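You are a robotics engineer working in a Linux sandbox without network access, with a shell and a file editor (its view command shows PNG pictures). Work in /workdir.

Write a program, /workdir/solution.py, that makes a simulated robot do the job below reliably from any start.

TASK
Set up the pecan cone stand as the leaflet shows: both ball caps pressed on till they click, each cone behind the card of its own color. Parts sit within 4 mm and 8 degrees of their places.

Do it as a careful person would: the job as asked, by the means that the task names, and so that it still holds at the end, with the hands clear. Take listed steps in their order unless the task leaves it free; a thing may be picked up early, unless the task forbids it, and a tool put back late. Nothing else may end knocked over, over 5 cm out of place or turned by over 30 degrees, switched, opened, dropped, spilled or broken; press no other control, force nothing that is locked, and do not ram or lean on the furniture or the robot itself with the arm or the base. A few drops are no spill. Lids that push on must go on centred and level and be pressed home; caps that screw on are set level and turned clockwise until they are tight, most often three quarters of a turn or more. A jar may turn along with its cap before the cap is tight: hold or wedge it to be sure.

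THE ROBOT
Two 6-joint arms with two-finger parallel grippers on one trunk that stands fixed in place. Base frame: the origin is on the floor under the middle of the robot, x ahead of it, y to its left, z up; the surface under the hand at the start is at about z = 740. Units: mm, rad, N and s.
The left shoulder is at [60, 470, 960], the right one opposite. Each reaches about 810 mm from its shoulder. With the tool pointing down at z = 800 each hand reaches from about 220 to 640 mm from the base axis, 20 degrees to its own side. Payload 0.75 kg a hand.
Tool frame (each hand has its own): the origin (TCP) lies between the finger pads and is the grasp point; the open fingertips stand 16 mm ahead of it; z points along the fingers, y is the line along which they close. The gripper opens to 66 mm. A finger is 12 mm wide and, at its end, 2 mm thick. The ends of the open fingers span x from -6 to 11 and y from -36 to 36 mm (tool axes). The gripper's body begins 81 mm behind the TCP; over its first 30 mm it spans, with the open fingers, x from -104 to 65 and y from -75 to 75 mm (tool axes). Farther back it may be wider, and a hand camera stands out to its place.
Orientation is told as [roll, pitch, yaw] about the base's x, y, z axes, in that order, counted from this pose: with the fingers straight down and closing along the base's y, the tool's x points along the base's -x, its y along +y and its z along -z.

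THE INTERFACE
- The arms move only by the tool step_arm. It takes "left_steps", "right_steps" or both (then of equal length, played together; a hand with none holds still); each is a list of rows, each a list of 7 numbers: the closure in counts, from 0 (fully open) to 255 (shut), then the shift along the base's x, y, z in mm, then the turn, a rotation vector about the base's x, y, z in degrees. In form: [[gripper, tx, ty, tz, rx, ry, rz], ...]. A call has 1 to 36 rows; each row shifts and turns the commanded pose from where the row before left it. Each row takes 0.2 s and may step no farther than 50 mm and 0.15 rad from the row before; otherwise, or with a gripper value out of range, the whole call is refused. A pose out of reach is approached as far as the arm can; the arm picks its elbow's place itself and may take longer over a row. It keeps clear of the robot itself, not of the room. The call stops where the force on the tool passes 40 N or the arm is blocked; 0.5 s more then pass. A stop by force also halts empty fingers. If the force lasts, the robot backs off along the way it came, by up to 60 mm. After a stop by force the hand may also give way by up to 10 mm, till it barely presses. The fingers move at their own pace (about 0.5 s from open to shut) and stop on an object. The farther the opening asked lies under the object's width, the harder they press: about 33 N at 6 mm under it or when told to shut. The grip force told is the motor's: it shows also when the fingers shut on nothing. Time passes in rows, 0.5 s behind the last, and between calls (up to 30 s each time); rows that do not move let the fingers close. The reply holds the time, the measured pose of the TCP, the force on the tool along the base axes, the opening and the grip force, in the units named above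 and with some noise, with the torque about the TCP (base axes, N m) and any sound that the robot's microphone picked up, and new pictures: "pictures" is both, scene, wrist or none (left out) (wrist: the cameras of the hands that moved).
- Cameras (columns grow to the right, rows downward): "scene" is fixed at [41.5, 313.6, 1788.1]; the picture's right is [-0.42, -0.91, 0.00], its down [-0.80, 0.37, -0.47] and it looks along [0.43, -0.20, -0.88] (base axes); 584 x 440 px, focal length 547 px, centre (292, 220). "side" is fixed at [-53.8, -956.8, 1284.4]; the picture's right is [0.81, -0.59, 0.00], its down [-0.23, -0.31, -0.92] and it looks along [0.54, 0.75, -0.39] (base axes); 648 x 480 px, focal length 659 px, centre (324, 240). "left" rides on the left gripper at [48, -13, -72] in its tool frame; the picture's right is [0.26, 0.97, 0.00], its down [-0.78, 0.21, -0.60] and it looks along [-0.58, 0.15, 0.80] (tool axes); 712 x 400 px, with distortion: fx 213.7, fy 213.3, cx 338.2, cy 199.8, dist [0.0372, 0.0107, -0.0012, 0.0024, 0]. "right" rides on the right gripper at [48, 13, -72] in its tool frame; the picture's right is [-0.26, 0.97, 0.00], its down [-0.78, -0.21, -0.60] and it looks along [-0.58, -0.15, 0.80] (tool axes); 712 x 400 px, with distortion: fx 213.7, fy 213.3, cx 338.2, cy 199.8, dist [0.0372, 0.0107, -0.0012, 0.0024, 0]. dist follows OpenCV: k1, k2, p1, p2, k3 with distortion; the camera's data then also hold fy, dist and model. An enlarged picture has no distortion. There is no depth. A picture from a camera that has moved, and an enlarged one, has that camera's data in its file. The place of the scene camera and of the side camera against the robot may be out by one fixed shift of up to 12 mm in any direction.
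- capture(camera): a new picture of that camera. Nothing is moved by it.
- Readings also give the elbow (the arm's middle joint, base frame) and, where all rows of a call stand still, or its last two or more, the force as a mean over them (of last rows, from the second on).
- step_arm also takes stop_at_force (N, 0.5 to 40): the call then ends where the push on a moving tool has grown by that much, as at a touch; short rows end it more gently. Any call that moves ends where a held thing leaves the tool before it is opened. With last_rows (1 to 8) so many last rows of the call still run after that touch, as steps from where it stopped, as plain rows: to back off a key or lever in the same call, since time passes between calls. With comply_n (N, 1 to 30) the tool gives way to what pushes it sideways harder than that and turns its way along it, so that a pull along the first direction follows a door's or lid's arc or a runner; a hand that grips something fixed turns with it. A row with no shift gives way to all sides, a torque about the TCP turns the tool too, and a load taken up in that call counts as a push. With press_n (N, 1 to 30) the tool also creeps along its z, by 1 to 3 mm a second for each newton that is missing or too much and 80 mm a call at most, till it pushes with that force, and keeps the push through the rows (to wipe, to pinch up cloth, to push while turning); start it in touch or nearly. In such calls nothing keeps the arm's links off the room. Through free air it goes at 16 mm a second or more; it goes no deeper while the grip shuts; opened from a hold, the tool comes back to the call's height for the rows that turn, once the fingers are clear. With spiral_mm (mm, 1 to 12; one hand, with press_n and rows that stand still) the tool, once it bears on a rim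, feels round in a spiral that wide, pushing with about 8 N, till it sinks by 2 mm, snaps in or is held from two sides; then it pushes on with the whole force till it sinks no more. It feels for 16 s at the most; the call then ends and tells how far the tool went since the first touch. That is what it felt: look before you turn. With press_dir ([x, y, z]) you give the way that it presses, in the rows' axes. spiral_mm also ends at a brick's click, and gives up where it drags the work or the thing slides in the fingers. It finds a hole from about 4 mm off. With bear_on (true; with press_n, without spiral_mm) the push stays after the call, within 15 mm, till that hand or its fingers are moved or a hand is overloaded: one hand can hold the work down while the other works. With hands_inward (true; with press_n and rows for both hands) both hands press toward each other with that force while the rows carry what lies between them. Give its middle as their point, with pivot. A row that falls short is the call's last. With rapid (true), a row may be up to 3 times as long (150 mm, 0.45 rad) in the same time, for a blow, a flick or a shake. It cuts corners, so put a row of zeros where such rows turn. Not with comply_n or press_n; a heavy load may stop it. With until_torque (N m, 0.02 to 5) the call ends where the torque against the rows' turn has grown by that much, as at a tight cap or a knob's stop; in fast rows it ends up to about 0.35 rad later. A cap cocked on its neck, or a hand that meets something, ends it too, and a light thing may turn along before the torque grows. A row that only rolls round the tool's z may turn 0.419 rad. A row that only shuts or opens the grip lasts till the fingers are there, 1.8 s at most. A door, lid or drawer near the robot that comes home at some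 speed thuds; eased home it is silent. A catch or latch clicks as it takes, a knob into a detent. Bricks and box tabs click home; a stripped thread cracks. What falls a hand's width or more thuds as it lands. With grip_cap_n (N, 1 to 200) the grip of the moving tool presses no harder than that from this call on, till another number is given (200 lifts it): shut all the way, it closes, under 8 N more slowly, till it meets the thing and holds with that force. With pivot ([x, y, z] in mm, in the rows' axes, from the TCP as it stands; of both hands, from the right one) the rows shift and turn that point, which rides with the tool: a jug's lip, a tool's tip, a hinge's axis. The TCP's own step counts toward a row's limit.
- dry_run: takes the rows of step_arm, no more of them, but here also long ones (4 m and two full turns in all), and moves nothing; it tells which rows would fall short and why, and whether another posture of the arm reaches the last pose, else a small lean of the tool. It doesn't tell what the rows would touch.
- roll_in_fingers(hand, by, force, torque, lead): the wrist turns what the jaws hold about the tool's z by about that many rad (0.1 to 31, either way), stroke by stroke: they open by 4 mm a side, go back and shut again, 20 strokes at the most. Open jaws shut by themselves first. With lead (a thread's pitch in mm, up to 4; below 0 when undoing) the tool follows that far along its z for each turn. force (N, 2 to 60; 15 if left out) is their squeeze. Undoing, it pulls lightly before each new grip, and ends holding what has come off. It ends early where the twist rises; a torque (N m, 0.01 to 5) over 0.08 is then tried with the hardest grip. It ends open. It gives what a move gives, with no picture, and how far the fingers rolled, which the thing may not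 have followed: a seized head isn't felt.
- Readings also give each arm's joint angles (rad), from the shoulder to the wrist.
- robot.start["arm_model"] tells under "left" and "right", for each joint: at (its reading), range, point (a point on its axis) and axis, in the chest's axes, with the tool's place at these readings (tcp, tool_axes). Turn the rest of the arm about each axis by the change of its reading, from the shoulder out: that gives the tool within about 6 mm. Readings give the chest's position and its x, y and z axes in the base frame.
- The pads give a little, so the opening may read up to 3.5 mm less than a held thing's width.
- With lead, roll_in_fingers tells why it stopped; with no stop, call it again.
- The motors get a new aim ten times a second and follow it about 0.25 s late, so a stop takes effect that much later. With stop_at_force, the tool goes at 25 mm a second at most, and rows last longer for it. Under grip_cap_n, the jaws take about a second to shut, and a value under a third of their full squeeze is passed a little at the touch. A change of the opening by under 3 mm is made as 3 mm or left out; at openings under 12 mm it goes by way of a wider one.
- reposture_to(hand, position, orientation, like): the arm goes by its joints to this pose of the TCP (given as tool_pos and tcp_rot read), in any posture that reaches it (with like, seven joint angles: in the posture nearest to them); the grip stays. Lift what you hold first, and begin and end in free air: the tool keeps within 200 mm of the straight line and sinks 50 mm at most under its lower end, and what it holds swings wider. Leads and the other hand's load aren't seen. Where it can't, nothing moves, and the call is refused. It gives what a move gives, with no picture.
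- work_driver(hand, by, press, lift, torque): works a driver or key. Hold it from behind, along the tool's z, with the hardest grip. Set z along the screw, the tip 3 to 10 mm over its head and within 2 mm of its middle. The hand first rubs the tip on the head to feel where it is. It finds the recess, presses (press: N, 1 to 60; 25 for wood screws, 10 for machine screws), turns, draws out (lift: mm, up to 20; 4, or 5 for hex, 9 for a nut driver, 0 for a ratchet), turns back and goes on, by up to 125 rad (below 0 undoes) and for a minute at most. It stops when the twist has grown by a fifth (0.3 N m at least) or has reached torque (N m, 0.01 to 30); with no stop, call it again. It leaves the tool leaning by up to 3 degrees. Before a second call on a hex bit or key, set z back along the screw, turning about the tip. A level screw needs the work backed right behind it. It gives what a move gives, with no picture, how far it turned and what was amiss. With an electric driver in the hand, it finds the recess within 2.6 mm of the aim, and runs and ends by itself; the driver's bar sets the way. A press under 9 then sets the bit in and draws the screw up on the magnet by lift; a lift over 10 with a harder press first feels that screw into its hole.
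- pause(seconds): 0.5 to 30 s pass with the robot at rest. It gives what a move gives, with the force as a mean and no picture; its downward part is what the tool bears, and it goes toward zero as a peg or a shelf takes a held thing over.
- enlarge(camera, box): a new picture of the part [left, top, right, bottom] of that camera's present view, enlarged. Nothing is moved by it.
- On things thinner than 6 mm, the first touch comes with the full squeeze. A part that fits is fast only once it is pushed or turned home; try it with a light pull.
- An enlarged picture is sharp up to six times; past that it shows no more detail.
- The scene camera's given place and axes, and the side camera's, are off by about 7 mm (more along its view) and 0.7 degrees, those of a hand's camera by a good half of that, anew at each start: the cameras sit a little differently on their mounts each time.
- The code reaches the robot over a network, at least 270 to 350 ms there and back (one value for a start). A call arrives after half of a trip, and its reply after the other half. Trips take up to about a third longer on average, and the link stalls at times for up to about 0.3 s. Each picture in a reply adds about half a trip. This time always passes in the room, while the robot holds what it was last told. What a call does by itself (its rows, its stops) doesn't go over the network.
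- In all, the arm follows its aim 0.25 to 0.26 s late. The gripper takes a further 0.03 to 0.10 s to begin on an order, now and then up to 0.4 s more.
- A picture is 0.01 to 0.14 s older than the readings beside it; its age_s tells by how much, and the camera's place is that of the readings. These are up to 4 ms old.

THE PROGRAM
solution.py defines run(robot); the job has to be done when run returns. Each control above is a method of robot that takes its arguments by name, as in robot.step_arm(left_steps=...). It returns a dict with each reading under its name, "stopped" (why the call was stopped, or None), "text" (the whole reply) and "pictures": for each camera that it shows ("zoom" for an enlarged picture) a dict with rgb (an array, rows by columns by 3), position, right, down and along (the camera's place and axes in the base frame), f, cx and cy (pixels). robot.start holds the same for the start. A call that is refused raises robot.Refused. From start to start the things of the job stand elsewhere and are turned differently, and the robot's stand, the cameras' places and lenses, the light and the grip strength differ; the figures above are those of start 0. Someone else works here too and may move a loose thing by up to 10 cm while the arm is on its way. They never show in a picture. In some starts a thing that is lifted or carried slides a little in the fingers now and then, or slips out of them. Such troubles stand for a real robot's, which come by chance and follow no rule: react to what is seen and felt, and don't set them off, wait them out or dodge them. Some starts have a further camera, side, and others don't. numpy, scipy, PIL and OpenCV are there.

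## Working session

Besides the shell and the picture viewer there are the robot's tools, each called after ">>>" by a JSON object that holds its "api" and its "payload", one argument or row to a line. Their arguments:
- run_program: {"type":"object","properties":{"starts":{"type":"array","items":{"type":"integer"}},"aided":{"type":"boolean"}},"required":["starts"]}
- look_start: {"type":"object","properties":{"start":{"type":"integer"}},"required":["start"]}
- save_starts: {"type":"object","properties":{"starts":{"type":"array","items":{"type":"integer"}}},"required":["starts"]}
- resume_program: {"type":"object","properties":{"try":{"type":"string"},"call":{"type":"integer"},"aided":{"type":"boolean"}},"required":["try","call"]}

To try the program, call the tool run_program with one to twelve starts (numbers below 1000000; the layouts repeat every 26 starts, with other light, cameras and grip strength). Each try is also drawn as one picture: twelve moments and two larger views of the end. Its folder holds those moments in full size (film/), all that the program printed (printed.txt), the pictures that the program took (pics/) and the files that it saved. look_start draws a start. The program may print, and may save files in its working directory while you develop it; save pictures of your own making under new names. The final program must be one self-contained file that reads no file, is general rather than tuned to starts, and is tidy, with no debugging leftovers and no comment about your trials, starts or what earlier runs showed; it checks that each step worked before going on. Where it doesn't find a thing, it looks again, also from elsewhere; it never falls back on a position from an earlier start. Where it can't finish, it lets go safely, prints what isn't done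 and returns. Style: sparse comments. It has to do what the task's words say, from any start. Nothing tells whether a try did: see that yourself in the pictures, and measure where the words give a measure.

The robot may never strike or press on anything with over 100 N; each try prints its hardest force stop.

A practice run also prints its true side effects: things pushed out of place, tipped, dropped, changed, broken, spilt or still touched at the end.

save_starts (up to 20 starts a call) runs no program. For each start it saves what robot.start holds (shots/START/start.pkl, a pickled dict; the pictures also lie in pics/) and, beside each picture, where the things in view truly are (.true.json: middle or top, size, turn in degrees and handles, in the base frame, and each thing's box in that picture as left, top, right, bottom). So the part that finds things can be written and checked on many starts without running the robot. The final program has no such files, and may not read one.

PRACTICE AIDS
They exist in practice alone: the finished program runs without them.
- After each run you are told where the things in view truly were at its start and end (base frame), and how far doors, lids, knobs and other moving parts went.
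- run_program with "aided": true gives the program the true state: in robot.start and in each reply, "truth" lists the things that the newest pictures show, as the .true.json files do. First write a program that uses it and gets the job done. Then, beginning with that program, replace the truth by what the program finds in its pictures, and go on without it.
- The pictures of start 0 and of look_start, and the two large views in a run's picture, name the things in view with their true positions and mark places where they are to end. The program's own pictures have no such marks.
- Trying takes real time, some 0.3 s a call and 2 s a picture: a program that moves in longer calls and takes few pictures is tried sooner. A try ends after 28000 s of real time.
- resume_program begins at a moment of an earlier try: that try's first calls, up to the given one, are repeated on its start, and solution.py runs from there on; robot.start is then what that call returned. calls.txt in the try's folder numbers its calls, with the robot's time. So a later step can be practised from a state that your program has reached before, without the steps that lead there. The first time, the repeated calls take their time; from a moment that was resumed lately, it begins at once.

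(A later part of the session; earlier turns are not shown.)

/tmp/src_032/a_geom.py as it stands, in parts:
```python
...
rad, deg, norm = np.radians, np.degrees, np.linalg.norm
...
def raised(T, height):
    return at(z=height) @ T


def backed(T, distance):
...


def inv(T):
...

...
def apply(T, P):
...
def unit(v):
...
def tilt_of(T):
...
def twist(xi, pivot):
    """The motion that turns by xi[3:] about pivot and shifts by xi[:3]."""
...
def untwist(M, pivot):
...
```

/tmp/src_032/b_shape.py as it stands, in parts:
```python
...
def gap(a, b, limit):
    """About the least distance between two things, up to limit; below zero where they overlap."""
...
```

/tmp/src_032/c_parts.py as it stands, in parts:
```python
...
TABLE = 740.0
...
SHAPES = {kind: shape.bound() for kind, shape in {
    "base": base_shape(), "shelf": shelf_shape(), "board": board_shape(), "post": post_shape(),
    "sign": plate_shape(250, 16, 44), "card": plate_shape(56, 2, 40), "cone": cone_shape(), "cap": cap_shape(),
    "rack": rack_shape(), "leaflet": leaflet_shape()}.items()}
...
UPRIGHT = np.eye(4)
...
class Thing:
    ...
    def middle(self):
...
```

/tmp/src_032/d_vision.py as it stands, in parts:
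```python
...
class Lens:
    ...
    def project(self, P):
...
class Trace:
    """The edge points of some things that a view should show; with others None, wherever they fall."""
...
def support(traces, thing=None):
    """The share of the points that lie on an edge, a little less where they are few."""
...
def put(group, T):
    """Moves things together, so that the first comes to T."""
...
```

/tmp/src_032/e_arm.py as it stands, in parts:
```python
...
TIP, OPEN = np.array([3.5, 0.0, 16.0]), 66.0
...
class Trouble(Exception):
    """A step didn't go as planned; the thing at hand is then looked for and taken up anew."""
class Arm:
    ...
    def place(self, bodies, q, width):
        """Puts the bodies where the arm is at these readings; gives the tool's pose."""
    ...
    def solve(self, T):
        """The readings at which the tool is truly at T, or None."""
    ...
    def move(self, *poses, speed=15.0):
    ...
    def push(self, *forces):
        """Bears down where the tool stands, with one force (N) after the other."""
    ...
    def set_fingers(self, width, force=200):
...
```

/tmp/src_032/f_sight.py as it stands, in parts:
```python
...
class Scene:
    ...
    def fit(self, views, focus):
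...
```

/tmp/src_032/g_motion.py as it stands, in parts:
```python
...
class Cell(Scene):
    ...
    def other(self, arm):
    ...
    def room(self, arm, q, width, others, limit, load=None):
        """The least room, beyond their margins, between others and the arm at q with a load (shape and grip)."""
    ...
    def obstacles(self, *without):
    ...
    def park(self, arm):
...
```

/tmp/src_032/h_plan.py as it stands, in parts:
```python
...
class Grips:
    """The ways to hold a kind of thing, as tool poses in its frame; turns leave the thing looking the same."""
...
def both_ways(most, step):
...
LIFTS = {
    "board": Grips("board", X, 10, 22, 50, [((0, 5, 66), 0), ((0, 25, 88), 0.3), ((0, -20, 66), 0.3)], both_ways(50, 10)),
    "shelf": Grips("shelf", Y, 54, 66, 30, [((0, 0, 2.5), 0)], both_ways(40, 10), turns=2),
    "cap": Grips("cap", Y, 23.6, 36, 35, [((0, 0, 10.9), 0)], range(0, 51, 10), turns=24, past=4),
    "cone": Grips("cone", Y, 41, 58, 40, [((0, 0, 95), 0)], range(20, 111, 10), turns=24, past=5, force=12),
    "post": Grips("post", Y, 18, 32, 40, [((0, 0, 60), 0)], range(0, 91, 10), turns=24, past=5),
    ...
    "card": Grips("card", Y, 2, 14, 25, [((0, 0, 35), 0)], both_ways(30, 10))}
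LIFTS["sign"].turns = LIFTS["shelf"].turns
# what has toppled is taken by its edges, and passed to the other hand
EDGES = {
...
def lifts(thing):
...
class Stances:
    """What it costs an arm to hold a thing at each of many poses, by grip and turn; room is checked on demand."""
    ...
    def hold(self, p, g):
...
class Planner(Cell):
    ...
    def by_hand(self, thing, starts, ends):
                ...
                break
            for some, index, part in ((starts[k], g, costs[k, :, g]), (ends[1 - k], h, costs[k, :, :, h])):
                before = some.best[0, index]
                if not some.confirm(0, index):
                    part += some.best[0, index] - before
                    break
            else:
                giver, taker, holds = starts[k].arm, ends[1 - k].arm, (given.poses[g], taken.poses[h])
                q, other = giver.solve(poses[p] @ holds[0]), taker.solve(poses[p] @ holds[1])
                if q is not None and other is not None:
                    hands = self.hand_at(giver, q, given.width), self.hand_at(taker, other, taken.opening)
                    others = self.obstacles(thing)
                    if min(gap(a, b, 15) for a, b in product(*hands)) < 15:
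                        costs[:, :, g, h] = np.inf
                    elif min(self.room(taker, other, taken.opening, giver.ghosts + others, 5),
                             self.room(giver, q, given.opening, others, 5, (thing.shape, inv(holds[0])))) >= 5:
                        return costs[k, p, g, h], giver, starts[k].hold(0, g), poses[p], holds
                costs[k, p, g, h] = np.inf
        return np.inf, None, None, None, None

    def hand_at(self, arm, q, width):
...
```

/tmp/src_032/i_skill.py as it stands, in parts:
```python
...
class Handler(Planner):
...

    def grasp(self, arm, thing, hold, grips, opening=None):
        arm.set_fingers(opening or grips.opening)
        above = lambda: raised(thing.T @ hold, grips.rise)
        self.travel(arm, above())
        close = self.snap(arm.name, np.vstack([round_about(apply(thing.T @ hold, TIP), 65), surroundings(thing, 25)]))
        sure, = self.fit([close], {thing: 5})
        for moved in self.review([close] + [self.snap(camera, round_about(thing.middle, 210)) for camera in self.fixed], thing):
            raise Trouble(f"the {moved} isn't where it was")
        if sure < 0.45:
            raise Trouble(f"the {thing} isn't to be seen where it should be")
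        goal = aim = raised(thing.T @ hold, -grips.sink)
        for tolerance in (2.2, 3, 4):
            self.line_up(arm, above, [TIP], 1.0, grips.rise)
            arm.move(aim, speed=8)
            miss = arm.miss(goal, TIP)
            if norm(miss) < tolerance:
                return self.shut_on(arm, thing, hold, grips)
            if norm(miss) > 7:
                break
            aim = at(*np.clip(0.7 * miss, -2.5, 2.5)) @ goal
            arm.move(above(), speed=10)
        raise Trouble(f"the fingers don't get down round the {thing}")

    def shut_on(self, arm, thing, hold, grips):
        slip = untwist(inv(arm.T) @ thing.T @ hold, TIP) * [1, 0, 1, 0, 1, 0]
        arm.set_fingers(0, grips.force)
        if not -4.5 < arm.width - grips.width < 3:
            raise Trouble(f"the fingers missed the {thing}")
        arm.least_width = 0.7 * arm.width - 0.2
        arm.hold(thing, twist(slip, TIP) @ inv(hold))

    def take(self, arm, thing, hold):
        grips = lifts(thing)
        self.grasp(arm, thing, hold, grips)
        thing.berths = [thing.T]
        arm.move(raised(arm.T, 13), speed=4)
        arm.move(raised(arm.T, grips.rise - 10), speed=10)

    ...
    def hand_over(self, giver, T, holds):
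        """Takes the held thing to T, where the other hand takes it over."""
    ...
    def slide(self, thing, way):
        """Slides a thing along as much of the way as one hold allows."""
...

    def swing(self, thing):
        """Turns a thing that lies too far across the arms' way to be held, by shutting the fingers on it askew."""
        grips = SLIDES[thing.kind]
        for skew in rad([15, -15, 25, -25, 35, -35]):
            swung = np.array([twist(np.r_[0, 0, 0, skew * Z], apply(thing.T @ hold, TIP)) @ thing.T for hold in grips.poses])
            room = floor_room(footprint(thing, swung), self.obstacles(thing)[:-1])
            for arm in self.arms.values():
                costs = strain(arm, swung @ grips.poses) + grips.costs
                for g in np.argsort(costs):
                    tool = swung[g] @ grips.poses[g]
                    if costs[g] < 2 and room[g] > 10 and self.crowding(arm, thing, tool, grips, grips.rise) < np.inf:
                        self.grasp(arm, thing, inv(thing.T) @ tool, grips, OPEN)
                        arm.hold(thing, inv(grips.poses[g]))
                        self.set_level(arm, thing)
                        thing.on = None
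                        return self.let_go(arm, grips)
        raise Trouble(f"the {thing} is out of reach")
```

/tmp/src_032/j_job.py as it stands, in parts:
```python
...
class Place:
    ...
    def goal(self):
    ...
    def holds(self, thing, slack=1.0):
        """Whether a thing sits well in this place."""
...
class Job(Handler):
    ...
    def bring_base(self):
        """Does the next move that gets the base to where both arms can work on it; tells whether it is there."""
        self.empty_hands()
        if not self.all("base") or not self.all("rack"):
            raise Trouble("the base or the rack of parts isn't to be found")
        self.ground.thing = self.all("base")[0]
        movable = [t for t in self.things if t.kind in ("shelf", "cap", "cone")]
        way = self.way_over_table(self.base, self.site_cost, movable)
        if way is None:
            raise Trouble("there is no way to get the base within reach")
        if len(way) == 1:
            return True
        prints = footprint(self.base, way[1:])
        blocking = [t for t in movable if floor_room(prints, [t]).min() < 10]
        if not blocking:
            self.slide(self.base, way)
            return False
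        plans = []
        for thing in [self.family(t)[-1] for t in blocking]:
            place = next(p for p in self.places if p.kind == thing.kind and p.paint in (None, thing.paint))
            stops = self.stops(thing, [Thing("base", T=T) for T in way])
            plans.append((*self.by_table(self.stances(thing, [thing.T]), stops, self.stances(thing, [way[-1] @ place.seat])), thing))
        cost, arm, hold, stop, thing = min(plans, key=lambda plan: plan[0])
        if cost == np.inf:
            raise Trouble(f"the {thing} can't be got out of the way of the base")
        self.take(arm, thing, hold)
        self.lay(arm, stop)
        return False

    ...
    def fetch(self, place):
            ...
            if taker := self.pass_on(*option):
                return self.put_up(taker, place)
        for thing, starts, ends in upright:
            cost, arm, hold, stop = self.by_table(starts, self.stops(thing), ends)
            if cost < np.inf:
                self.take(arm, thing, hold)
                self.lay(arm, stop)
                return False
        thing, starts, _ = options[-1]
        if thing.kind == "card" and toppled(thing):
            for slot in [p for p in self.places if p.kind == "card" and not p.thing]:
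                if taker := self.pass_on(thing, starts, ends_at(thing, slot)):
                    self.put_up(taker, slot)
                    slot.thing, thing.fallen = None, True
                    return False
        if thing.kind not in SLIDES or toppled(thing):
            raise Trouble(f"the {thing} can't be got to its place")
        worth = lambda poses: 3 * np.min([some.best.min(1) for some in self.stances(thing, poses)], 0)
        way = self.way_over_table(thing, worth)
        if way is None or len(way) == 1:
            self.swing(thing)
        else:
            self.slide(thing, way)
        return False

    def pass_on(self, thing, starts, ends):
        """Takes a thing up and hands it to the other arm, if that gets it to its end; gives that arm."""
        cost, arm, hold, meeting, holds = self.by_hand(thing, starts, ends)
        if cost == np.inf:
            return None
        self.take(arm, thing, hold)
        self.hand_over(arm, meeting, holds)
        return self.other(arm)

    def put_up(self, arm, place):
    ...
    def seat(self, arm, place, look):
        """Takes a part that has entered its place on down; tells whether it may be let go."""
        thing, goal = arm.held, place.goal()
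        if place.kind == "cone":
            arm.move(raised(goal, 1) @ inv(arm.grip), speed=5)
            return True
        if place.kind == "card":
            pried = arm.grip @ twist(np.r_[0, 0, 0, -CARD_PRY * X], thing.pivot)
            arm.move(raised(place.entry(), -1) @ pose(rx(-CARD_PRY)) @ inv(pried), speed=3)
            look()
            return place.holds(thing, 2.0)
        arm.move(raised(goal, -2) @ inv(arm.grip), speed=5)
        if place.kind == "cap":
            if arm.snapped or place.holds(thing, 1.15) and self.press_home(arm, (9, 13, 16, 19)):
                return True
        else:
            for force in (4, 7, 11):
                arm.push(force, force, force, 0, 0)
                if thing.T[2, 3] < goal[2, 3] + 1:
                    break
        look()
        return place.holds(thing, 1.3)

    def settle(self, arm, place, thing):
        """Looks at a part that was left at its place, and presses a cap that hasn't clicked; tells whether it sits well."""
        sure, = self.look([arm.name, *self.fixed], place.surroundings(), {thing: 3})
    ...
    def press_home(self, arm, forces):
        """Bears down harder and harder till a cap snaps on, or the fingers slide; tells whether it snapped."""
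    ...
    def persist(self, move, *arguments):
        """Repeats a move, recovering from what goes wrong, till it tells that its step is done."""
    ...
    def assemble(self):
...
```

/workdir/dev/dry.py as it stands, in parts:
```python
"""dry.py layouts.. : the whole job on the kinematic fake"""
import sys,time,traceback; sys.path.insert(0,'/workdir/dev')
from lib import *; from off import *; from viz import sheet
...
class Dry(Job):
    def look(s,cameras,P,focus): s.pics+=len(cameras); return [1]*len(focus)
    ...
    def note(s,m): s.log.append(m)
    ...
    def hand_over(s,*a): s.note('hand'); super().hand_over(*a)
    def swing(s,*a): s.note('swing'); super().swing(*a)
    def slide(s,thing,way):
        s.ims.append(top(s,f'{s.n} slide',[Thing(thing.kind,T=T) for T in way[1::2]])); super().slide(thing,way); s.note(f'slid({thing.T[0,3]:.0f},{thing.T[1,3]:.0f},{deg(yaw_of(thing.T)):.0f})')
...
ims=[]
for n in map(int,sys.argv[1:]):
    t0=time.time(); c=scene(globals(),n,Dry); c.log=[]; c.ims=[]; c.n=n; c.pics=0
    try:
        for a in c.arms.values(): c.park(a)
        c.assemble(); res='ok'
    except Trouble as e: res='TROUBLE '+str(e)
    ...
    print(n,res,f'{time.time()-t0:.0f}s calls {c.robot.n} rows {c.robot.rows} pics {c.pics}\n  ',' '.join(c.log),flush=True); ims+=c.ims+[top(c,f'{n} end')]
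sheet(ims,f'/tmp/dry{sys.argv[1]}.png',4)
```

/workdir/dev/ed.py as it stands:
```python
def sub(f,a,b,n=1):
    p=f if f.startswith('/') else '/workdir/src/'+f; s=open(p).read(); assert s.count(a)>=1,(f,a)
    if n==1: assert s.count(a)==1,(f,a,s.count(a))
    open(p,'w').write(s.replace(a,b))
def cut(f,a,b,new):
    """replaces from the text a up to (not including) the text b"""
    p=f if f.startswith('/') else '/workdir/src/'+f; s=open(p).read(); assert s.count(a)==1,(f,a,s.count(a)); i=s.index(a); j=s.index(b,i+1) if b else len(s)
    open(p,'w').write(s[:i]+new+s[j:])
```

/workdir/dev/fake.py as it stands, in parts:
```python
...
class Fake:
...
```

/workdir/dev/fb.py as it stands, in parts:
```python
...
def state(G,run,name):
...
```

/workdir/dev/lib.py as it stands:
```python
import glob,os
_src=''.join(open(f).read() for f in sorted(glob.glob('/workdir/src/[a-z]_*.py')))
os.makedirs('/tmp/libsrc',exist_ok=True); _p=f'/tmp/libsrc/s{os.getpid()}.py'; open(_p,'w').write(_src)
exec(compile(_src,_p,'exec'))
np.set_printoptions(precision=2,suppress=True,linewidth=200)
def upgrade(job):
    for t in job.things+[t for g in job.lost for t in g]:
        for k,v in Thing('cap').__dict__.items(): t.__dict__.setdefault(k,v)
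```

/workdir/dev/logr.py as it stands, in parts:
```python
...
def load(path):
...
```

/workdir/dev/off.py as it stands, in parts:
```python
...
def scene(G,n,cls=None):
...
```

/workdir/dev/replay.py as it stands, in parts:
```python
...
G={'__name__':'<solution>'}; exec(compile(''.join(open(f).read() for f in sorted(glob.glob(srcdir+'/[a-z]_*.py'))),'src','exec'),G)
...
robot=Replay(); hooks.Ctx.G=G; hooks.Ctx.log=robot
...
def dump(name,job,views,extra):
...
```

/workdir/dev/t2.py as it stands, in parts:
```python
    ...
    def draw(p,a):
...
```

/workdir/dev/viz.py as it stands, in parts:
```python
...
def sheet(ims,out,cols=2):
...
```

```bash
cd /workdir; python3 - <<'EOF'
import json,glob
def get(n):
    out={}
    for f in glob.glob(f'shots/{n}/pics/*.true.json'):
        for t in json.load(open(f))['things']: out[t['name']]=(t['centre'][:2],t['yaw'])
    return out
for n in (1000,1001,2004,600008,922211):
    a,b=get(n),get(n%26); print(n,n%26,[(a.get(k),b.get(k)) for k in ('sign board','stand base')])
EOF
```

```text
1000 12 [(([663.0, -242.0], 100.0), ([663.0, -242.0], 100.0)), (([530.0, 69.0], -93.0), ([530.0, 69.0], -93.0))]
1001 13 [(([640.0, -262.0], -111.0), ([640.0, -262.0], -111.0)), (([576.0, 28.0], -90.0), ([576.0, 28.0], -90.0))]
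2004 2 [(([735.0, -232.0], -14.0), ([735.0, -231.0], -14.0)), (([540.0, 7.0], -91.0), ([540.0, 8.0], -91.0))]
600008 6 [(([596.0, -265.0], 88.0), ([596.0, -265.0], 88.0)), (([572.0, 95.0], -92.0), ([572.0, 95.0], -92.0))]
922211 17 [(([655.0, -263.0], -92.0), ([654.0, -263.0], -92.0)), (([587.0, 69.0], -89.0), ([587.0, 69.0], -89.0))]
```

```bash
cd /workdir; export OMP_NUM_THREADS=1; cat > /tmp/e2.py <<'EOF'
import sys; sys.path.insert(0,'/workdir/dev')
from ed import *
sub('h_plan.py','''LIFTS["sign"].turns = LIFTS["shelf"].turns
''','''# a sign that stands far off and across the arms' way is taken with the hand leaning over it, which tips it into the fingers
FAR_OFF = Grips("sign", Y, 16, 50, 35, [((x, 0, 26), abs(x) / 30) for x in both_ways(100, 25)], both_ways(60, 15))
TIPS = [twist(np.r_[0, 4 * np.sin(angle), 0, angle * X], 26 * Z) for angle in rad([15, -15, 25, -25, 35, -35, 45, -45])]
LIFTS["sign"].turns = FAR_OFF.turns = LIFTS["shelf"].turns
''')
cut('i_skill.py','''

    def swing(self, thing):''',None,'\n')
sub('i_skill.py','''    def grasp(self, arm, thing, hold, grips, opening=None):
        arm.set_fingers(opening or grips.opening)''','''    def grasp(self, arm, thing, hold, grips):
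        arm.set_fingers(grips.opening)''')
sub('i_skill.py','''    def take(self, arm, thing, hold):
        grips = lifts(thing)
        self.grasp(arm, thing, hold, grips)
        thing.berths = [thing.T]
''','''    def take(self, arm, thing, hold, tip=UPRIGHT):
        grips, thing.berths = lifts(thing) if tip is UPRIGHT else FAR_OFF, [thing.T]
        self.grasp(arm, thing, tip @ hold, grips)
        arm.hold(thing, arm.grip @ tip)
''')
sub('i_skill.py','''        slip = untwist(inv(arm.T) @ thing.T @ hold, TIP) * [1, 0, 1, 0, 1, 0]
''','''        if arm.load > 8 and not grips.sink:
            arm.move(raised(arm.T, 1.5))
        slip = untwist(inv(arm.T) @ thing.T @ hold, TIP) * [1, 0, 1, 0, 1, 0]
''')
sub('j_job.py','''        if way is None or len(way) == 1:
            self.swing(thing)
        else:
            self.slide(thing, way)
        return False

    def pass_on(self, thing, starts, ends):''','''        if way is None or len(way) == 1:
            return self.put_up(self.reach_for(thing, ends), place)
        self.slide(thing, way)
        return False

    def reach_for(self, thing, ends):
        """Tips a far sign into the fingers of one arm and hands it to the other; gives that arm."""
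        starts = lambda tip: [Stances(self, arm, thing, [thing.T @ tip], FAR_OFF, 35, slant=0.8) for arm in self.arms.values()]
        for tip in sorted(TIPS, key=lambda tip: min(some.best.min() for some in starts(tip))):
            if taker := self.pass_on(thing, starts(tip), ends, tip):
                return taker
        raise Trouble(f"the {thing} is out of reach")

    def pass_on(self, thing, starts, ends, tip=UPRIGHT):''')
sub('j_job.py','''        self.take(arm, thing, hold)
        self.hand_over(arm, meeting, holds)
        return self.other(arm)''','''        self.take(arm, thing, hold, tip)
        self.hand_over(arm, meeting, holds)
        return self.other(arm)''')
sub('j_job.py','''        thing, starts, _ = options[-1]''','''        thing, starts, ends = options[-1]''')
sub('j_job.py','''            if arm.snapped or place.holds(thing, 1.15) and self.press_home(arm, (9, 13, 16, 19)):
                return True
        else:
            for force in (4, 7, 11):
                arm.push(force, force, force, 0, 0)
                if thing.T[2, 3] < goal[2, 3] + 1:
                    break
        look()
        return place.holds(thing, 1.3)''','''            if arm.snapped or place.holds(thing, 1.15) and self.press_home(arm, (9, 13, 16, 19)):
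                return True
            look()
            # a cap that is half way down its peg rights itself when it is let go
            off = thing.middle - apply(place.goal(), thing.shape.middle)
            return norm(off[:2]) < 5 and -3.5 < off[2] < 7
        for force in (4, 7, 11):
            arm.push(force, force, force, 0, 0)
            if thing.T[2, 3] < goal[2, 3] + 1:
                break
        look()
        return place.holds(thing, 1.3)''')
s=open('/workdir/dev/dry.py').read()
s=s.replace("    def swing(s,*a): s.note('swing'); super().swing(*a)\n","    def take(s,arm,thing,hold,tip=UPRIGHT):\n        if tip is not UPRIGHT: s.note(f'tip{deg(tilt_of(tip)):.0f} x{apply(hold,TIP)[0]:.0f} q{arm.solve(thing.T@tip@hold).round(2)}')\n        super().take(arm,thing,hold,tip)\n")
s=s.replace("""for n in map(int,sys.argv[1:]):
    t0=time.time(); c=scene(globals(),n,Dry); c.log=[]; c.ims=[]; c.n=n; c.pics=0
    try:
        for a in c.arms.values(): c.park(a)
        c.assemble(); res='ok'""","""from ckload import ck
for n in sys.argv[1:]:
    t0=time.time()
    if ':' in n:
        run_,k,*only=n.split(':'); r=fake.Fake(globals(),0); c=ck(globals(),run_,k,r); c.__class__=Dry; upgrade(c)
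        for a in c.arms.values(): r.aim[a.name]=a.aim; r.q[a.name]=a.q; r.put(a.name)
    else: c=scene(globals(),int(n),Dry); only=()
    c.log=[]; c.ims=[]; c.n=n; c.pics=0
    try:
        if only:
            for p in c.places:
                if only[0] in p.name and not p.thing: c.persist(c.fill,p)
        else:
            for a in c.arms.values(): c.park(a)
            c.assemble()
        res='ok'""").replace("f'/tmp/dry{sys.argv[1]}.png'","'/tmp/dry.png'")
open('/workdir/dev/dry.py','w').write(s)
EOF
python3 /tmp/e2.py; grep CHECKP runs/032_start67/dev.txt | sed -n 13,18p; python3 dev/dry.py 032_start61:539:sign 032_start68:625:sign 2>&1 | cut -c1-600
```

```text
[438] CHECKPOINT green back cone wall 1093s
[471] CHECKPOINT red back cone wall 1159s
[507] CHECKPOINT left sign post wall 1227s
[542] CHECKPOINT right sign post wall 1298s
[564] CHECKPOINT sign wall 1342s
[663] CHECKPOINT sign wall 1586s
032_start61:539:sign ok 5s calls 33 rows 315 pics 17
   tip45 x75 q[ 0.3   1.12  0.88  0.19  0.36 -2.13] R:sign47 hand >30
032_start68:625:sign ok 4s calls 32 rows 271 pics 17
   tip45 x100 q[ 0.56  1.14  0.83  0.18  0.4  -1.78] R:sign45 hand >30
```

```bash
cd /workdir; python3 - <<'EOF'
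import pickle
s=pickle.load(open('shots/0/start.pkl','rb')); m=s['arm_model']['right']
print({k:(v if k!='joints' else [(j['at'],j['range']) for j in v]) for k,v in m.items()} if isinstance(m,dict) else m)
EOF
grep -n "HIGH\|LOW" src/*.py | cut -c1-150; python3 - <<'EOF'
import sys,glob; sys.path.insert(0,'/workdir/dev')
from lib import *; from ckload import ck
for d in sorted(glob.glob('/workdir/runs/03[12]_*')):
    n=min(int(f.split('/')[-1][:-4]) for f in glob.glob(d+'/ck/*.pkl')); j=ck(globals(),d.split('/')[-1],n)
    print(d[-2:],[deg(a.errors[:6]).round(1) for a in j.arms.values()],[a.errors[8:11].round(1) for a in j.arms.values()])
EOF
```

```text
{'at': [-0.6463, 0.04032, 0.0, 1.69227, -0.00122, 1.43745, -0.6449], 'range': [[-3.05433, 3.05433], [-1.81514, 1.22173], [0.0, 0.0], [0.03491, 3.10669], [-3.05433, 3.05433], [-1.8326, 2.19911], [-3.05433, 3.05433]], 'point': [[60.0, -470.0, -48.0], [60.0, -470.0, 0.0], [60.0, -470.0, 0.0], [117.1, -513.1, 297.4], [274.7, -632.0, 265.2], [353.5, -691.4, 249.0], [351.1, -689.7, 144.3]], 'axis': [[0.0, 0.0, 1.0], [0.6022, 0.7983, 0.0], [0.0, 0.0, 0.0], [0.6022, 0.7983, 0.0], [0.7879, -0.5944, -0.161], [0.6021, 0.7984, -0.0012], [-0.0234, 0.0162, -0.9996]], 'slides': [False, False, False, False, False, False, False], 'tcp': [348.9, -688.2, 49.4], 'tool_axes': [[-0.9997, 0.0018, 0.0227], [0.0021, 0.9999, 0.0161], [-0.0226, 0.0162, -0.9996]]}
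src/e_arm.py:6:LOW, HIGH = np.array([[-2.0, -1.5, 0.42, -2.7, 0.2, -2.98], [2.0, 1.17, 2.9, 2.7, 2.14, 2.98]])
src/e_arm.py:162:        return q if (q > LOW).all() and (q < HIGH).all() else None
src/g_motion.py:23:        toward = np.clip(toward, LOW + 0.05, HIGH - 0.05)
src/h_plan.py:69:    spare = np.minimum(q - LOW, HIGH - q)
26 [array([ 1. ,  0.2, -0.3, -3.1, -0.1,  2.7]), array([-0.7,  0.2, -0.6,  2. ,  0.4,  2.9])] [array([-0.3,  2.8,  1.8]), array([-5.8, -0.6,  7.3])]
55 [array([-0.1, -0.1,  0.5, -0.4,  1. ,  0.1]), array([-0.8, -0.4,  0.5,  2. ,  0.6, -0.1])] [array([-1.3, -1.9, -7.2]), array([-0.9,  0.7, -2.4])]
57 [array([-0.3,  0.2, -0.2, -0.3,  1.6, -0.5]), array([ 0.8,  0. , -0.2, -1.1, -0.4,  2.7])] [array([ 1.4, -0. ,  5.9]), array([ 5. ,  4.9, -5.9])]
60 [array([ 0.7,  0.3,  0.3, -3.3,  0.6, -2.5]), array([-0.1,  0.2, -0.9,  1.3,  1. , -0.4])] [array([-1.9,  0.6, -0.1]), array([-3.2, -2.6, -4.6])]
54 [array([-0.2,  0.1, -0.3,  3.1, -2.5,  1.2]), array([-1.1, -0.2,  0.5, -0.1,  0.8, -0.2])] [array([ 0.2, -2.2, -2.1]), array([ 0.7, -0.2,  0.1])]
58 [array([-1.2,  0.2, -0.5,  1.3,  3.2, -0.5]), array([ 1.7,  0.4, -0. , -3.4, -1.1, -2.6])] [array([-1. , -0.2,  1.1]), array([ 3.2, -4.6, -2.8])]
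61 [array([ 0.6,  0.3, -0.2, -2.6,  0.1,  1.7]), array([ 0. ,  0.1, -0.1,  0.2, -0.9,  2.8])] [array([ 3.1, -3. ,  1.6]), array([ 3. ,  0.8, -3.2])]
65 [array([-0.3,  0. ,  0.1, -0.6,  1.3, -3.1]), array([-0.6, -0.2,  0. ,  2.7, -0.1, -4.3])] [array([-4.1,  3.3,  1.3]), array([-4.4, -0.6, -4.2])]
66 [array([-0.1,  0.1, -0.1, -0.4,  0.8, -2.1]), array([-1.2, -0. ,  0.1,  3.5, -0.2, -2.5])] [array([-1.4, -2.8,  6.2]), array([ 4.4, -0.5,  1.2])]
67 [array([ 0.4, -0. , -0.4,  0.9, -1.9,  1.1]), array([-2. , -0.4,  0.3,  3.8,  0.5, -3.3])] [array([ 1.3, -1.9, -0.1]), array([ 0.5, -0.4, -2.9])]
68 [array([-0.4, -0.1,  0.4,  1.6, -1.1, -1.8]), array([-0.4, -0.2,  0.5,  0.1,  0.2, -1.6])] [array([ 4.5, -3.8, -4.8]), array([-2.8, -2.7,  2.5])]
69 [array([ 1.3,  0.4, -0.5, -3.8,  0.5, -4.3]), array([ 0.9,  0.9, -1.1, -3.1,  1.3,  6.5])] [array([ 3.3, -0.1,  5.1]), array([ 1.4,  0.2, -2.4])]
```

```bash
cd /workdir; export OMP_NUM_THREADS=1; cat > /tmp/e3.py <<'EOF'
import sys; sys.path.insert(0,'/workdir/dev')
from ed import *
sub('e_arm.py','[2.0, 1.17, 2.9','[2.0, 1.21, 2.9')
sub('h_plan.py','for angle in rad([15, -15, 25, -25, 35, -35, 45, -45])]','for angle in rad(both_ways(55, 10))]')
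sub('j_job.py','FAR_OFF, 35, slant=0.8)','FAR_OFF, 35, slant=0.9)')
EOF
python3 /tmp/e3.py; python3 dev/dry.py 032_start61:539:sign 032_start68:625:sign 032_start67:564:sign 2>&1 | cut -c1-600; cat /tmp/rp68.txt; ls runs/032_start68/fits | tail -1
```

```text
032_start61:539:sign ok 4s calls 32 rows 269 pics 17
   tip45 x50 q[ 0.35  1.16  0.84 -0.72  0.35  1.91] R:sign52 hand >30
032_start68:625:sign ok 4s calls 33 rows 281 pics 17
   tip55 x0 q[ 0.38  1.18  0.84  0.91  0.28 -2.6 ] R:sign55 hand >45
032_start67:564:sign ok 1s calls 19 rows 152 pics 15
   R:sign60 >60
the base isn't to be seen where it should be; looking again
the base isn't to be seen where it should be; looking again
the sign is out of reach; looking again
the sign is out of reach; looking again
the sign is out of reach; looking again
the sign is out of reach; looking again
the sign is out of reach; looking again
the sign is out of reach; looking again
the sign is out of reach; looking again
the sign is out of reach; looking again
the sign is out of reach; looking again
giving up: the sign is out of reach
not done: sign, blue front cone, green front cone, red front cone, blue card, green card, red card
032_start68 done 701 78
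r0699.pkl
```

```bash
cd /workdir; export OMP_NUM_THREADS=1; sed -e "s#^G\['run'\](robot).*##" dev/replay.py > /tmp/rp2.py; cat >> /tmp/rp2.py <<'EOF'
route=G['Cell'].route
def route2(s,arm,goal,apart):
    r=route(s,arm,goal,apart)
    if r is None and apart<5:
        load=arm.held and (arm.held.shape,arm.grip); others=s.obstacles(arm.held)+s.other(arm).bodies
        for nm,q in (('from',arm.q),('to',goal)):
            print(robot.n,nm,arm.name,q.round(2),G['forward'](arm.side,q)[:3,3].round(0),[(o.kind,others.index(o)-len(others),o.middle.round(0),round(x,1)) for o in others for x in [s.room(arm,q,arm.width,[o],25,load)] if x<20])
        dump('noway',s,[],(arm,goal))
    return r
G['Cell'].route=route2
G['run'](robot)
EOF
time python3 /tmp/rp2.py 032_start67 /tmp/src_032
```

```text
out of the left arm's reach; looking again
581 from left [ 0.08 -0.31  1.87 -0.02  1.62 -0.02] [ 318.  452. 1068.] []
581 to left [ 1.04  0.44  0.84 -0.01  1.91  2.08] [ 293.   73. 1094.] [('body', -3, array([ 217.,  -65., 1163.]), np.float64(-13.5))]
no clear way for the left arm; looking again
the sign sits awkwardly in the fingers; looking again
the stand is set up
real	3m6.313s
user	3m1.966s
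sys	0m4.466s
```

```bash
cd /workdir; export OMP_NUM_THREADS=1; cat /tmp/a2.py; for s in 54 58 61 65 66 69; do timeout 550 python3 dev/replay.py 032_start$s /tmp/src_032 > /tmp/rp$s.txt 2>&1 & if (( $(jobs -r | wc -l) >= 2 )); then wait -n; fi; done; wait; tail -qn1 /tmp/rp{54,58,61,65,66,69}.txt
```

```text
import sys; sys.path.insert(0,'/workdir/dev')
from lib import *; from fb import *; from viz import draw,sheet
G=Scene.fit.__globals__; rf=refine; se=search; ims=[]
for spec in sys.argv[1:]:
    run_,n=spec.split(':'); job,views,focus=state(G,run_,n); t=next(iter(focus)); T0=t.T.copy()
    ims+=[draw([Trace(v,job.things,most=900)],1) for v in views[:1]]
    def rf2(traces,fr,re):
        r=rf(traces,fr,re)
        if len(re)==2: print('  refine',(fr[0].L@fr[0].z)[:3],deg((fr[0].L@fr[0].z)[3:]),untwist(t.T@inv(T0),T0[:3,3])[:3],[round(support([Trace(v,job.things)]),2) for v in views],[round(support([Trace(v,[t],job.things)]),2) for v in views])
        return r
    def se2(traces,f,*a): se(traces,f,*a); print('  search',f.z,[len(t) for t in traces])
    G['refine']=rf2; G['search']=se2
    print(spec,job.fit(views,focus)); ims+=[draw([Trace(v,job.things,most=900)],1) for v in views[:1]]
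sheet(ims,'/tmp/v.jpg',2)
Still running in the background as job /tmp/bash_jobs.1000/079140321b39 (pid 8882).
```

```bash
cd /workdir; cat > /tmp/e4.py <<'EOF'
import sys; sys.path.insert(0,'/workdir/dev')
from ed import *
cut('h_plan.py','''                q, other = giver.solve(poses[p] @ holds[0])''','''                costs[k, p, g, h] = np.inf
        return np.inf, None, None, None, None''','''                others, load = self.obstacles(thing), (thing.shape, inv(holds[0]))
                for away, before in ((0, 0), (0, 45), (60, 0)):
                    q, other = giver.solve(backed(poses[p] @ holds[0], away)), taker.solve(backed(poses[p] @ holds[1], before))
                    if q is None or other is None:
                        break
                    hands = self.hand_at(giver, q, given.width), self.hand_at(taker, other, taken.opening)
                    if min(gap(a, b, 15) for a, b in product(*hands)) < 15:
                        costs[:, :, g, h] = np.inf
                        break
                    if min(self.room(taker, other, taken.opening, giver.ghosts + others, 5),
                           self.room(giver, q, given.opening, others, 5, load)) < 5:
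                        break
                else:
                    return costs[k, p, g, h], giver, starts[k].hold(0, g), poses[p], holds
''')
EOF
python3 /tmp/e4.py; sed -n '/def by_hand/,/def hand_at/p' src/h_plan.py | tail -32; tail -qn1 /tmp/rp{54,58,61,65,66,69}.txt
```

```text
        costs = np.array([aloft(starts[k], given)[:, :, None] + aloft(ends[1 - k], taken)[:, None] for k in (0, 1)])
        tips = [grips.poses[:, :3, :3] @ TIP + grips.poses[:, :3, 3] for grips in (given, taken)]
        costs[..., norm(tips[0][:, None] - tips[1], axis=2) < 40 * (not toppled(thing))] = np.inf
        for _ in range(1500):
            k, p, g, h = np.unravel_index(costs.argmin(), costs.shape)
            if costs[k, p, g, h] == np.inf:
                break
            for some, index, part in ((starts[k], g, costs[k, :, g]), (ends[1 - k], h, costs[k, :, :, h])):
                before = some.best[0, index]
                if not some.confirm(0, index):
                    part += some.best[0, index] - before
                    break
            else:
                giver, taker, holds = starts[k].arm, ends[1 - k].arm, (given.poses[g], taken.poses[h])
                others, load = self.obstacles(thing), (thing.shape, inv(holds[0]))
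                for away, before in ((0, 0), (0, 45), (60, 0)):
                    q, other = giver.solve(backed(poses[p] @ holds[0], away)), taker.solve(backed(poses[p] @ holds[1], before))
                    if q is None or other is None:
                        break
                    hands = self.hand_at(giver, q, given.width), self.hand_at(taker, other, taken.opening)
                    if min(gap(a, b, 15) for a, b in product(*hands)) < 15:
                        costs[:, :, g, h] = np.inf
                        break
                    if min(self.room(taker, other, taken.opening, giver.ghosts + others, 5),
                           self.room(giver, q, given.opening, others, 5, load)) < 5:
                        break
                else:
                    return costs[k, p, g, h], giver, starts[k].hold(0, g), poses[p], holds
                costs[k, p, g, h] = np.inf
        return np.inf, None, None, None, None

    def hand_at(self, arm, q, width):
032_start54 done 829 102
032_start58 done 845 96
032_start61 done 615 63
032_start65 done 900 108
032_start66 done 889 107
032_start69 done 1015 114
```

```bash
cd /workdir; export OMP_NUM_THREADS=1; cat > /tmp/capb.py <<'EOF'
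import sys,re; sys.path.insert(0,'/workdir/dev')
from lib import *; from fb import *; from viz import draw,sheet
ims=[]
for s in (68,54,58,61,65,66,69):
    run_=f'032_start{s}'; txt=open(f'/workdir/runs/{run_}/dev.txt').read()
    for m in list(re.finditer(r'put_up right \w+ ball cap\n(?:.*\n)*?.*look(\d+) .*\n(?:.*\n)*?.*look(\d+) ',txt))[:2]:
        job,views,focus=state(globals(),run_,f'f{int(m[2]):03d}'); t=next(iter(focus)); T0=t.T.copy()
        sure=job.fit(views,focus); print(s,m[2],np.round(sure,2),(t.middle-apply(T0,t.shape.middle)).round(1),[(len(x),round(support([x]),2)) for x in [Trace(v,[t],job.things) for v in views]])
        for v in (views[0],views[2]):
            im=draw([Trace(v,[t],job.things,most=900,pitch=3)],1); u,w=v.project(t.middle)[0].astype(int); im=np.pad(np.asarray(im),((70,70),(70,70),(0,0)))[w:w+140,u:u+140]; ims.append(cv2.resize(im,None,fx=1.4,fy=1.4,interpolation=cv2.INTER_CUBIC))
sheet(ims,sys.argv[1],8)
EOF
python3 /tmp/capb.py /tmp/v.jpg
```

```text
68 35 [0.75 0.78] [-0.2  0.2  0. ] [(31, 0.83), (0, 0.0), (31, 0.58)]
68 39 [0.6  0.76] [-0.7 -0.5 -0. ] [(35, 0.77), (0, 0.0), (25, 0.38)]
54 34 [0.7  0.79] [-0.3 -0.4 -0. ] [(34, 0.89), (12, 0.64), (34, 0.38)]
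54 38 [0.71 0.76] [0.3 0.  0.7] [(29, 0.86), (0, 0.0), (30, 0.49)]
58 35 [0.85 0.81] [-0.1 -0.  -0.3] [(31, 0.86), (0, 0.0), (0, 0.0)]
58 39 [0.64 0.77] [ 0.  -0.1  0.1] [(32, 0.6), (12, 0.71), (21, 0.44)]
61 35 [0.75 0.73] [-0.2  0.1 -0. ] [(32, 0.87), (0, 0.0), (33, 0.54)]
61 40 [0.88 0.73] [-0.  -0.1  0.2] [(30, 0.88), (15, 0.73), (18, 0.69)]
65 39 [0.58 0.86] [0.  0.2 0. ] [(31, 0.86), (5, 0.31), (23, 0.58)]
65 45 [0.85 0.74] [-0.   0.5 -0.6] [(32, 0.88), (0, 0.0), (17, 0.64)]
66 36 [0.79 0.83] [-0.1 -0.1 -0.5] [(33, 0.88), (0, 0.0), (27, 0.59)]
66 40 [0.81 0.81] [-0.1 -0.3 -1. ] [(30, 0.83), (8, 0.62), (24, 0.62)]
69 37 [0.73 0.71] [-0.1  0.2 -0. ] [(32, 0.84), (33, 0.59), (25, 0.58)]
69 41 [0.85 0.75] [ 0.3  0.  -0.1] [(29, 0.79), (0, 0.0), (12, 0.73)]
```

View /tmp/v.jpg

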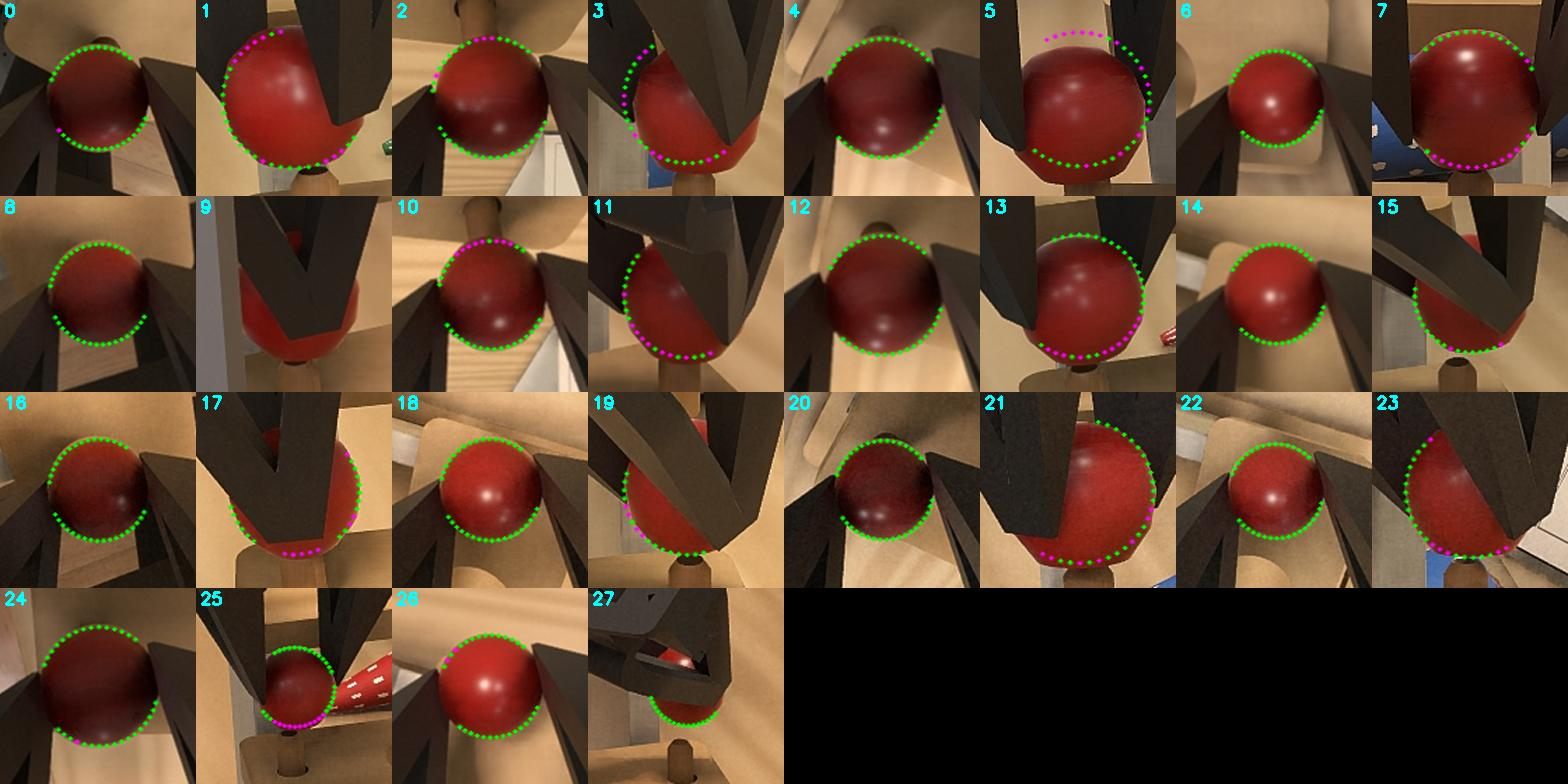

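```bash
cd /workdir; export OMP_NUM_THREADS=1; sed -n 1,112p src/b_shape.py; cat > /tmp/capc.py <<'EOF'
import sys,re; sys.path.insert(0,'/workdir/dev')
from lib import *; from fb import *; from viz import draw,sheet
ims=[]
for s in (68,54,66):
    run_=f'032_start{s}'; txt=open(f'/workdir/runs/{run_}/dev.txt').read()
    for m in list(re.finditer(r'look(\d+) .*\n.*CHECKPOINT \w+ ball cap',txt)):
        job,views,focus=state(globals(),run_,f'f{int(m[1]):03d}'); t=next(iter(focus)); t.shape=SHAPES['cap']
        sure=job.fit(views,focus); v=views[2]; u,w=v.project(t.middle)[0]; k=6; sc=v.f/v.project(t.middle)[1]
        print(s,sure,'px/mm',sc*k,'elev',deg(np.arcsin(unit(v.eye-t.middle)[2])),t.T[2,3]-TABLE-98)
        im=cv2.warpAffine(v.rgb,np.array([[k,0,250-k*u],[0,k,250-k*w]]),(500,500),flags=cv2.INTER_CUBIC)
        for p in Trace(v,[t],None,most=900,pitch=2).uv: cv2.circle(im,tuple(np.round((p-[u,w])*k+250).astype(int)),1,(0,255,0),-1)
        ims.append(im)
sheet(ims,'/tmp/v.jpg',3)
EOF
python3 /tmp/capc.py
```

```text
# ---------------------------------------------------------------- shapes

class Shape:
    """A rigid thing: sampled edges for the cameras, convex solids for hiding and collisions."""

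    def __init__(self):
        # edge columns: point, tangent, normal of face one and of face two, spacing, face one is brighter
        self.edges = np.zeros((0, 14))
        # outline columns: point on the axis, radius, slope, spacing
        self.outlines = np.zeros((0, 6))
        self.balls, self.solids, self.corners = [], [], []

    def add(self, P, t, n1, n2, gap, bright):
        rows = np.zeros((len(P), 14))
        rows[:, 0:3], rows[:, 3:6], rows[:, 6:9], rows[:, 9:12] = P, t, n1, n2
        rows[:, 12], rows[:, 13] = gap, bright
        self.edges = np.vstack([self.edges, rows])

    def line(self, a, b, n1, n2, bright=False, gap=1.5):
        a, b = np.array(a, float), np.array(b, float)
        n = max(1, round(norm(b - a) / gap - 0.1))
        self.add(a + np.outer((np.arange(n) + 0.5) / n, b - a), unit(b - a), n1, n2, gap, bright)

    def ring(self, centre, r, wall, face=Z, bright=False):
        n = max(16, round(r * 4 / 8) * 8)
        a = (np.arange(n) + 0.5) * 2 * np.pi / n
        out = np.c_[np.cos(a), np.sin(a), 0 * a]
        self.add(centre + r * out, np.cross(Z, out), face, wall * out, 2 * np.pi * r / n, bright)

    def rim(self, x, y, z, dx, dy, wall, corner=0.0):
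        """The edges of a level rectangle; its walls face out (1) or in (-1)."""
        for n, t, half, length in ((X, Y, dx, dy), (-X, Y, dx, dy), (Y, X, dy, dx), (-Y, X, dy, dx)):
            mid = np.array([x, y, z]) + n * half / 2
            if length > 5:
                reach = t * (length / 2 - corner)
                self.line(mid - reach, mid + reach, Z, wall * n, True)

    def prism(self, outline, thick, frame):
        """The edges of a counter-clockwise outline drawn out along the z of frame."""
        P = np.c_[outline, np.zeros(len(outline))] @ frame.T
        ez = frame[:, 2]
        sides = np.cross(unit(np.roll(P, -1, 0) - P), ez)
        for i, (a, b) in enumerate(zip(P, np.roll(P, -1, 0))):
            for s in (1, -1):
                self.line(a + s * ez * thick / 2, b + s * ez * thick / 2, sides[i], s * ez)
            if thick > 5:
                self.line(a - ez * thick / 2, a + ez * thick / 2, sides[i], sides[i - 1])

    def solid(self, points):
        points = np.array(points, float)
        self.solids.append(np.unique(ConvexHull(points).equations.round(5), axis=0))
        self.corners.append(points)

    def box(self, xs, ys, zs):
        self.solid([(x, y, z) for x in xs for y in ys for z in zs])

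    def turned(self, x, y, z0, r0, z1, r1, drawn=True):
        """An upright cylinder or cone."""
        n = round((z1 - z0) / 1.5 - 0.1)
        t = (np.arange(n) + 0.5) / n
        one = np.ones(n)
        rows = np.c_[x * one, y * one, z0 + t * (z1 - z0), r0 + t * (r1 - r0), one * (r1 - r0) / (z1 - z0), 1.5 * one]
        if drawn:
            self.outlines = np.vstack([self.outlines, rows])
        a = np.arange(10) * np.pi / 5
        self.solid([(x + r * np.cos(b), y + r * np.sin(b), z) for z, r in ((z0, r0), (z1, r1)) for b in a])

    def peg(self, x, y, z0, z1):
        self.turned(x, y, z0, 4.0, z1 - 2, 4.0)
        self.ring(np.array([x, y, z1]), 2.4, 1)

    def seen_from(self, eye):
        """Edge points facing eye: points, tangents, directions into face one, spacings, polarities."""
        E = self.edges
        ray = unit(eye - E[:, :3])
        one, two = (ray * E[:, 6:9]).sum(1), (ray * E[:, 9:12]).sum(1)
        into = np.cross(E[:, 3:6], E[:, 6:9])
        into *= -np.sign((into * E[:, 9:12]).sum(1))[:, None]
        keep = (np.maximum(one, two) > 0.05) & (np.minimum(abs(one), abs(two) + E[:, 13]) > 0.04)
        parts = [np.c_[E[:, :6], into, E[:, 12], E[:, 13] * (one > 0.1)][keep]]
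        O = self.outlines
        if len(O):
            d = eye - O[:, :3]
            cos = (O[:, 3] + O[:, 4] * d[:, 2]) / np.maximum(np.hypot(d[:, 0], d[:, 1]), 1e-6)
            for s in (1, -1):
                a = np.arctan2(d[:, 1], d[:, 0]) + s * np.arccos(np.clip(cos, -1, 1))
                out = np.c_[np.cos(a), np.sin(a), 0 * a]
                rows = np.c_[O[:, :3] + out * O[:, 3:4], unit(Z + out * O[:, 4:5]), -out, O[:, 5], 0 * a]
                parts.append(rows[abs(cos) < 0.9])
        for centre, r in self.balls:
            d = norm(eye - centre)
            w = (eye - centre) / d
            u = unit(np.cross(w, X + 0.31 * Y))
            a = np.arange(48)[:, None] * np.pi / 24
            out = np.cos(a) * u + np.sin(a) * np.cross(w, u)
            P = centre + w * r * r / d + out * r * np.sqrt(max(1 - (r / d) ** 2, 0))
            parts.append(np.c_[P, np.cross(w, out), -out, np.full(48, r * np.pi / 24), np.zeros(48)])
        return np.vstack(parts)

    def bound(self, pitch=5.0):
        P = np.vstack(self.corners)
        self.middle = (P.min(0) + P.max(0)) / 2
        self.radius = norm(P - self.middle, axis=1).max()
        self.box_half = np.ptp(P, axis=0) / 2
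        self.ends = np.outer([0.9, -0.9], self.box_half * (self.box_half > 25) * [1, 1, 0])
        self.wires = np.unique(np.vstack([hull_wires(c, pitch) for c in self.corners]).round(2), axis=0)
        return self


def hull_wires(corners, pitch):
68 [0.8187631943689765] px/mm 24.851929934125074 elev 18.397460168000798 0.30272484254328447
68 [0.655599450807926, 0.8851843619258464] px/mm 22.96575582561059 elev 17.44680641334558 0.1880804901901456
54 [0.8407181391804175] px/mm 24.119945698563146 elev 18.32082475575524 0.49964047034939085
54 [0.8329628044153191] px/mm 24.47738840578681 elev 19.485442211381983 0.012739081380118478
66 [0.8097412203050556] px/mm 25.91340684690949 elev 13.640331664063703 0.3107760997343121
66 [0.7942741268114679] px/mm 24.013131812314633 elev 13.078050453710643 0.42487571443359684
```

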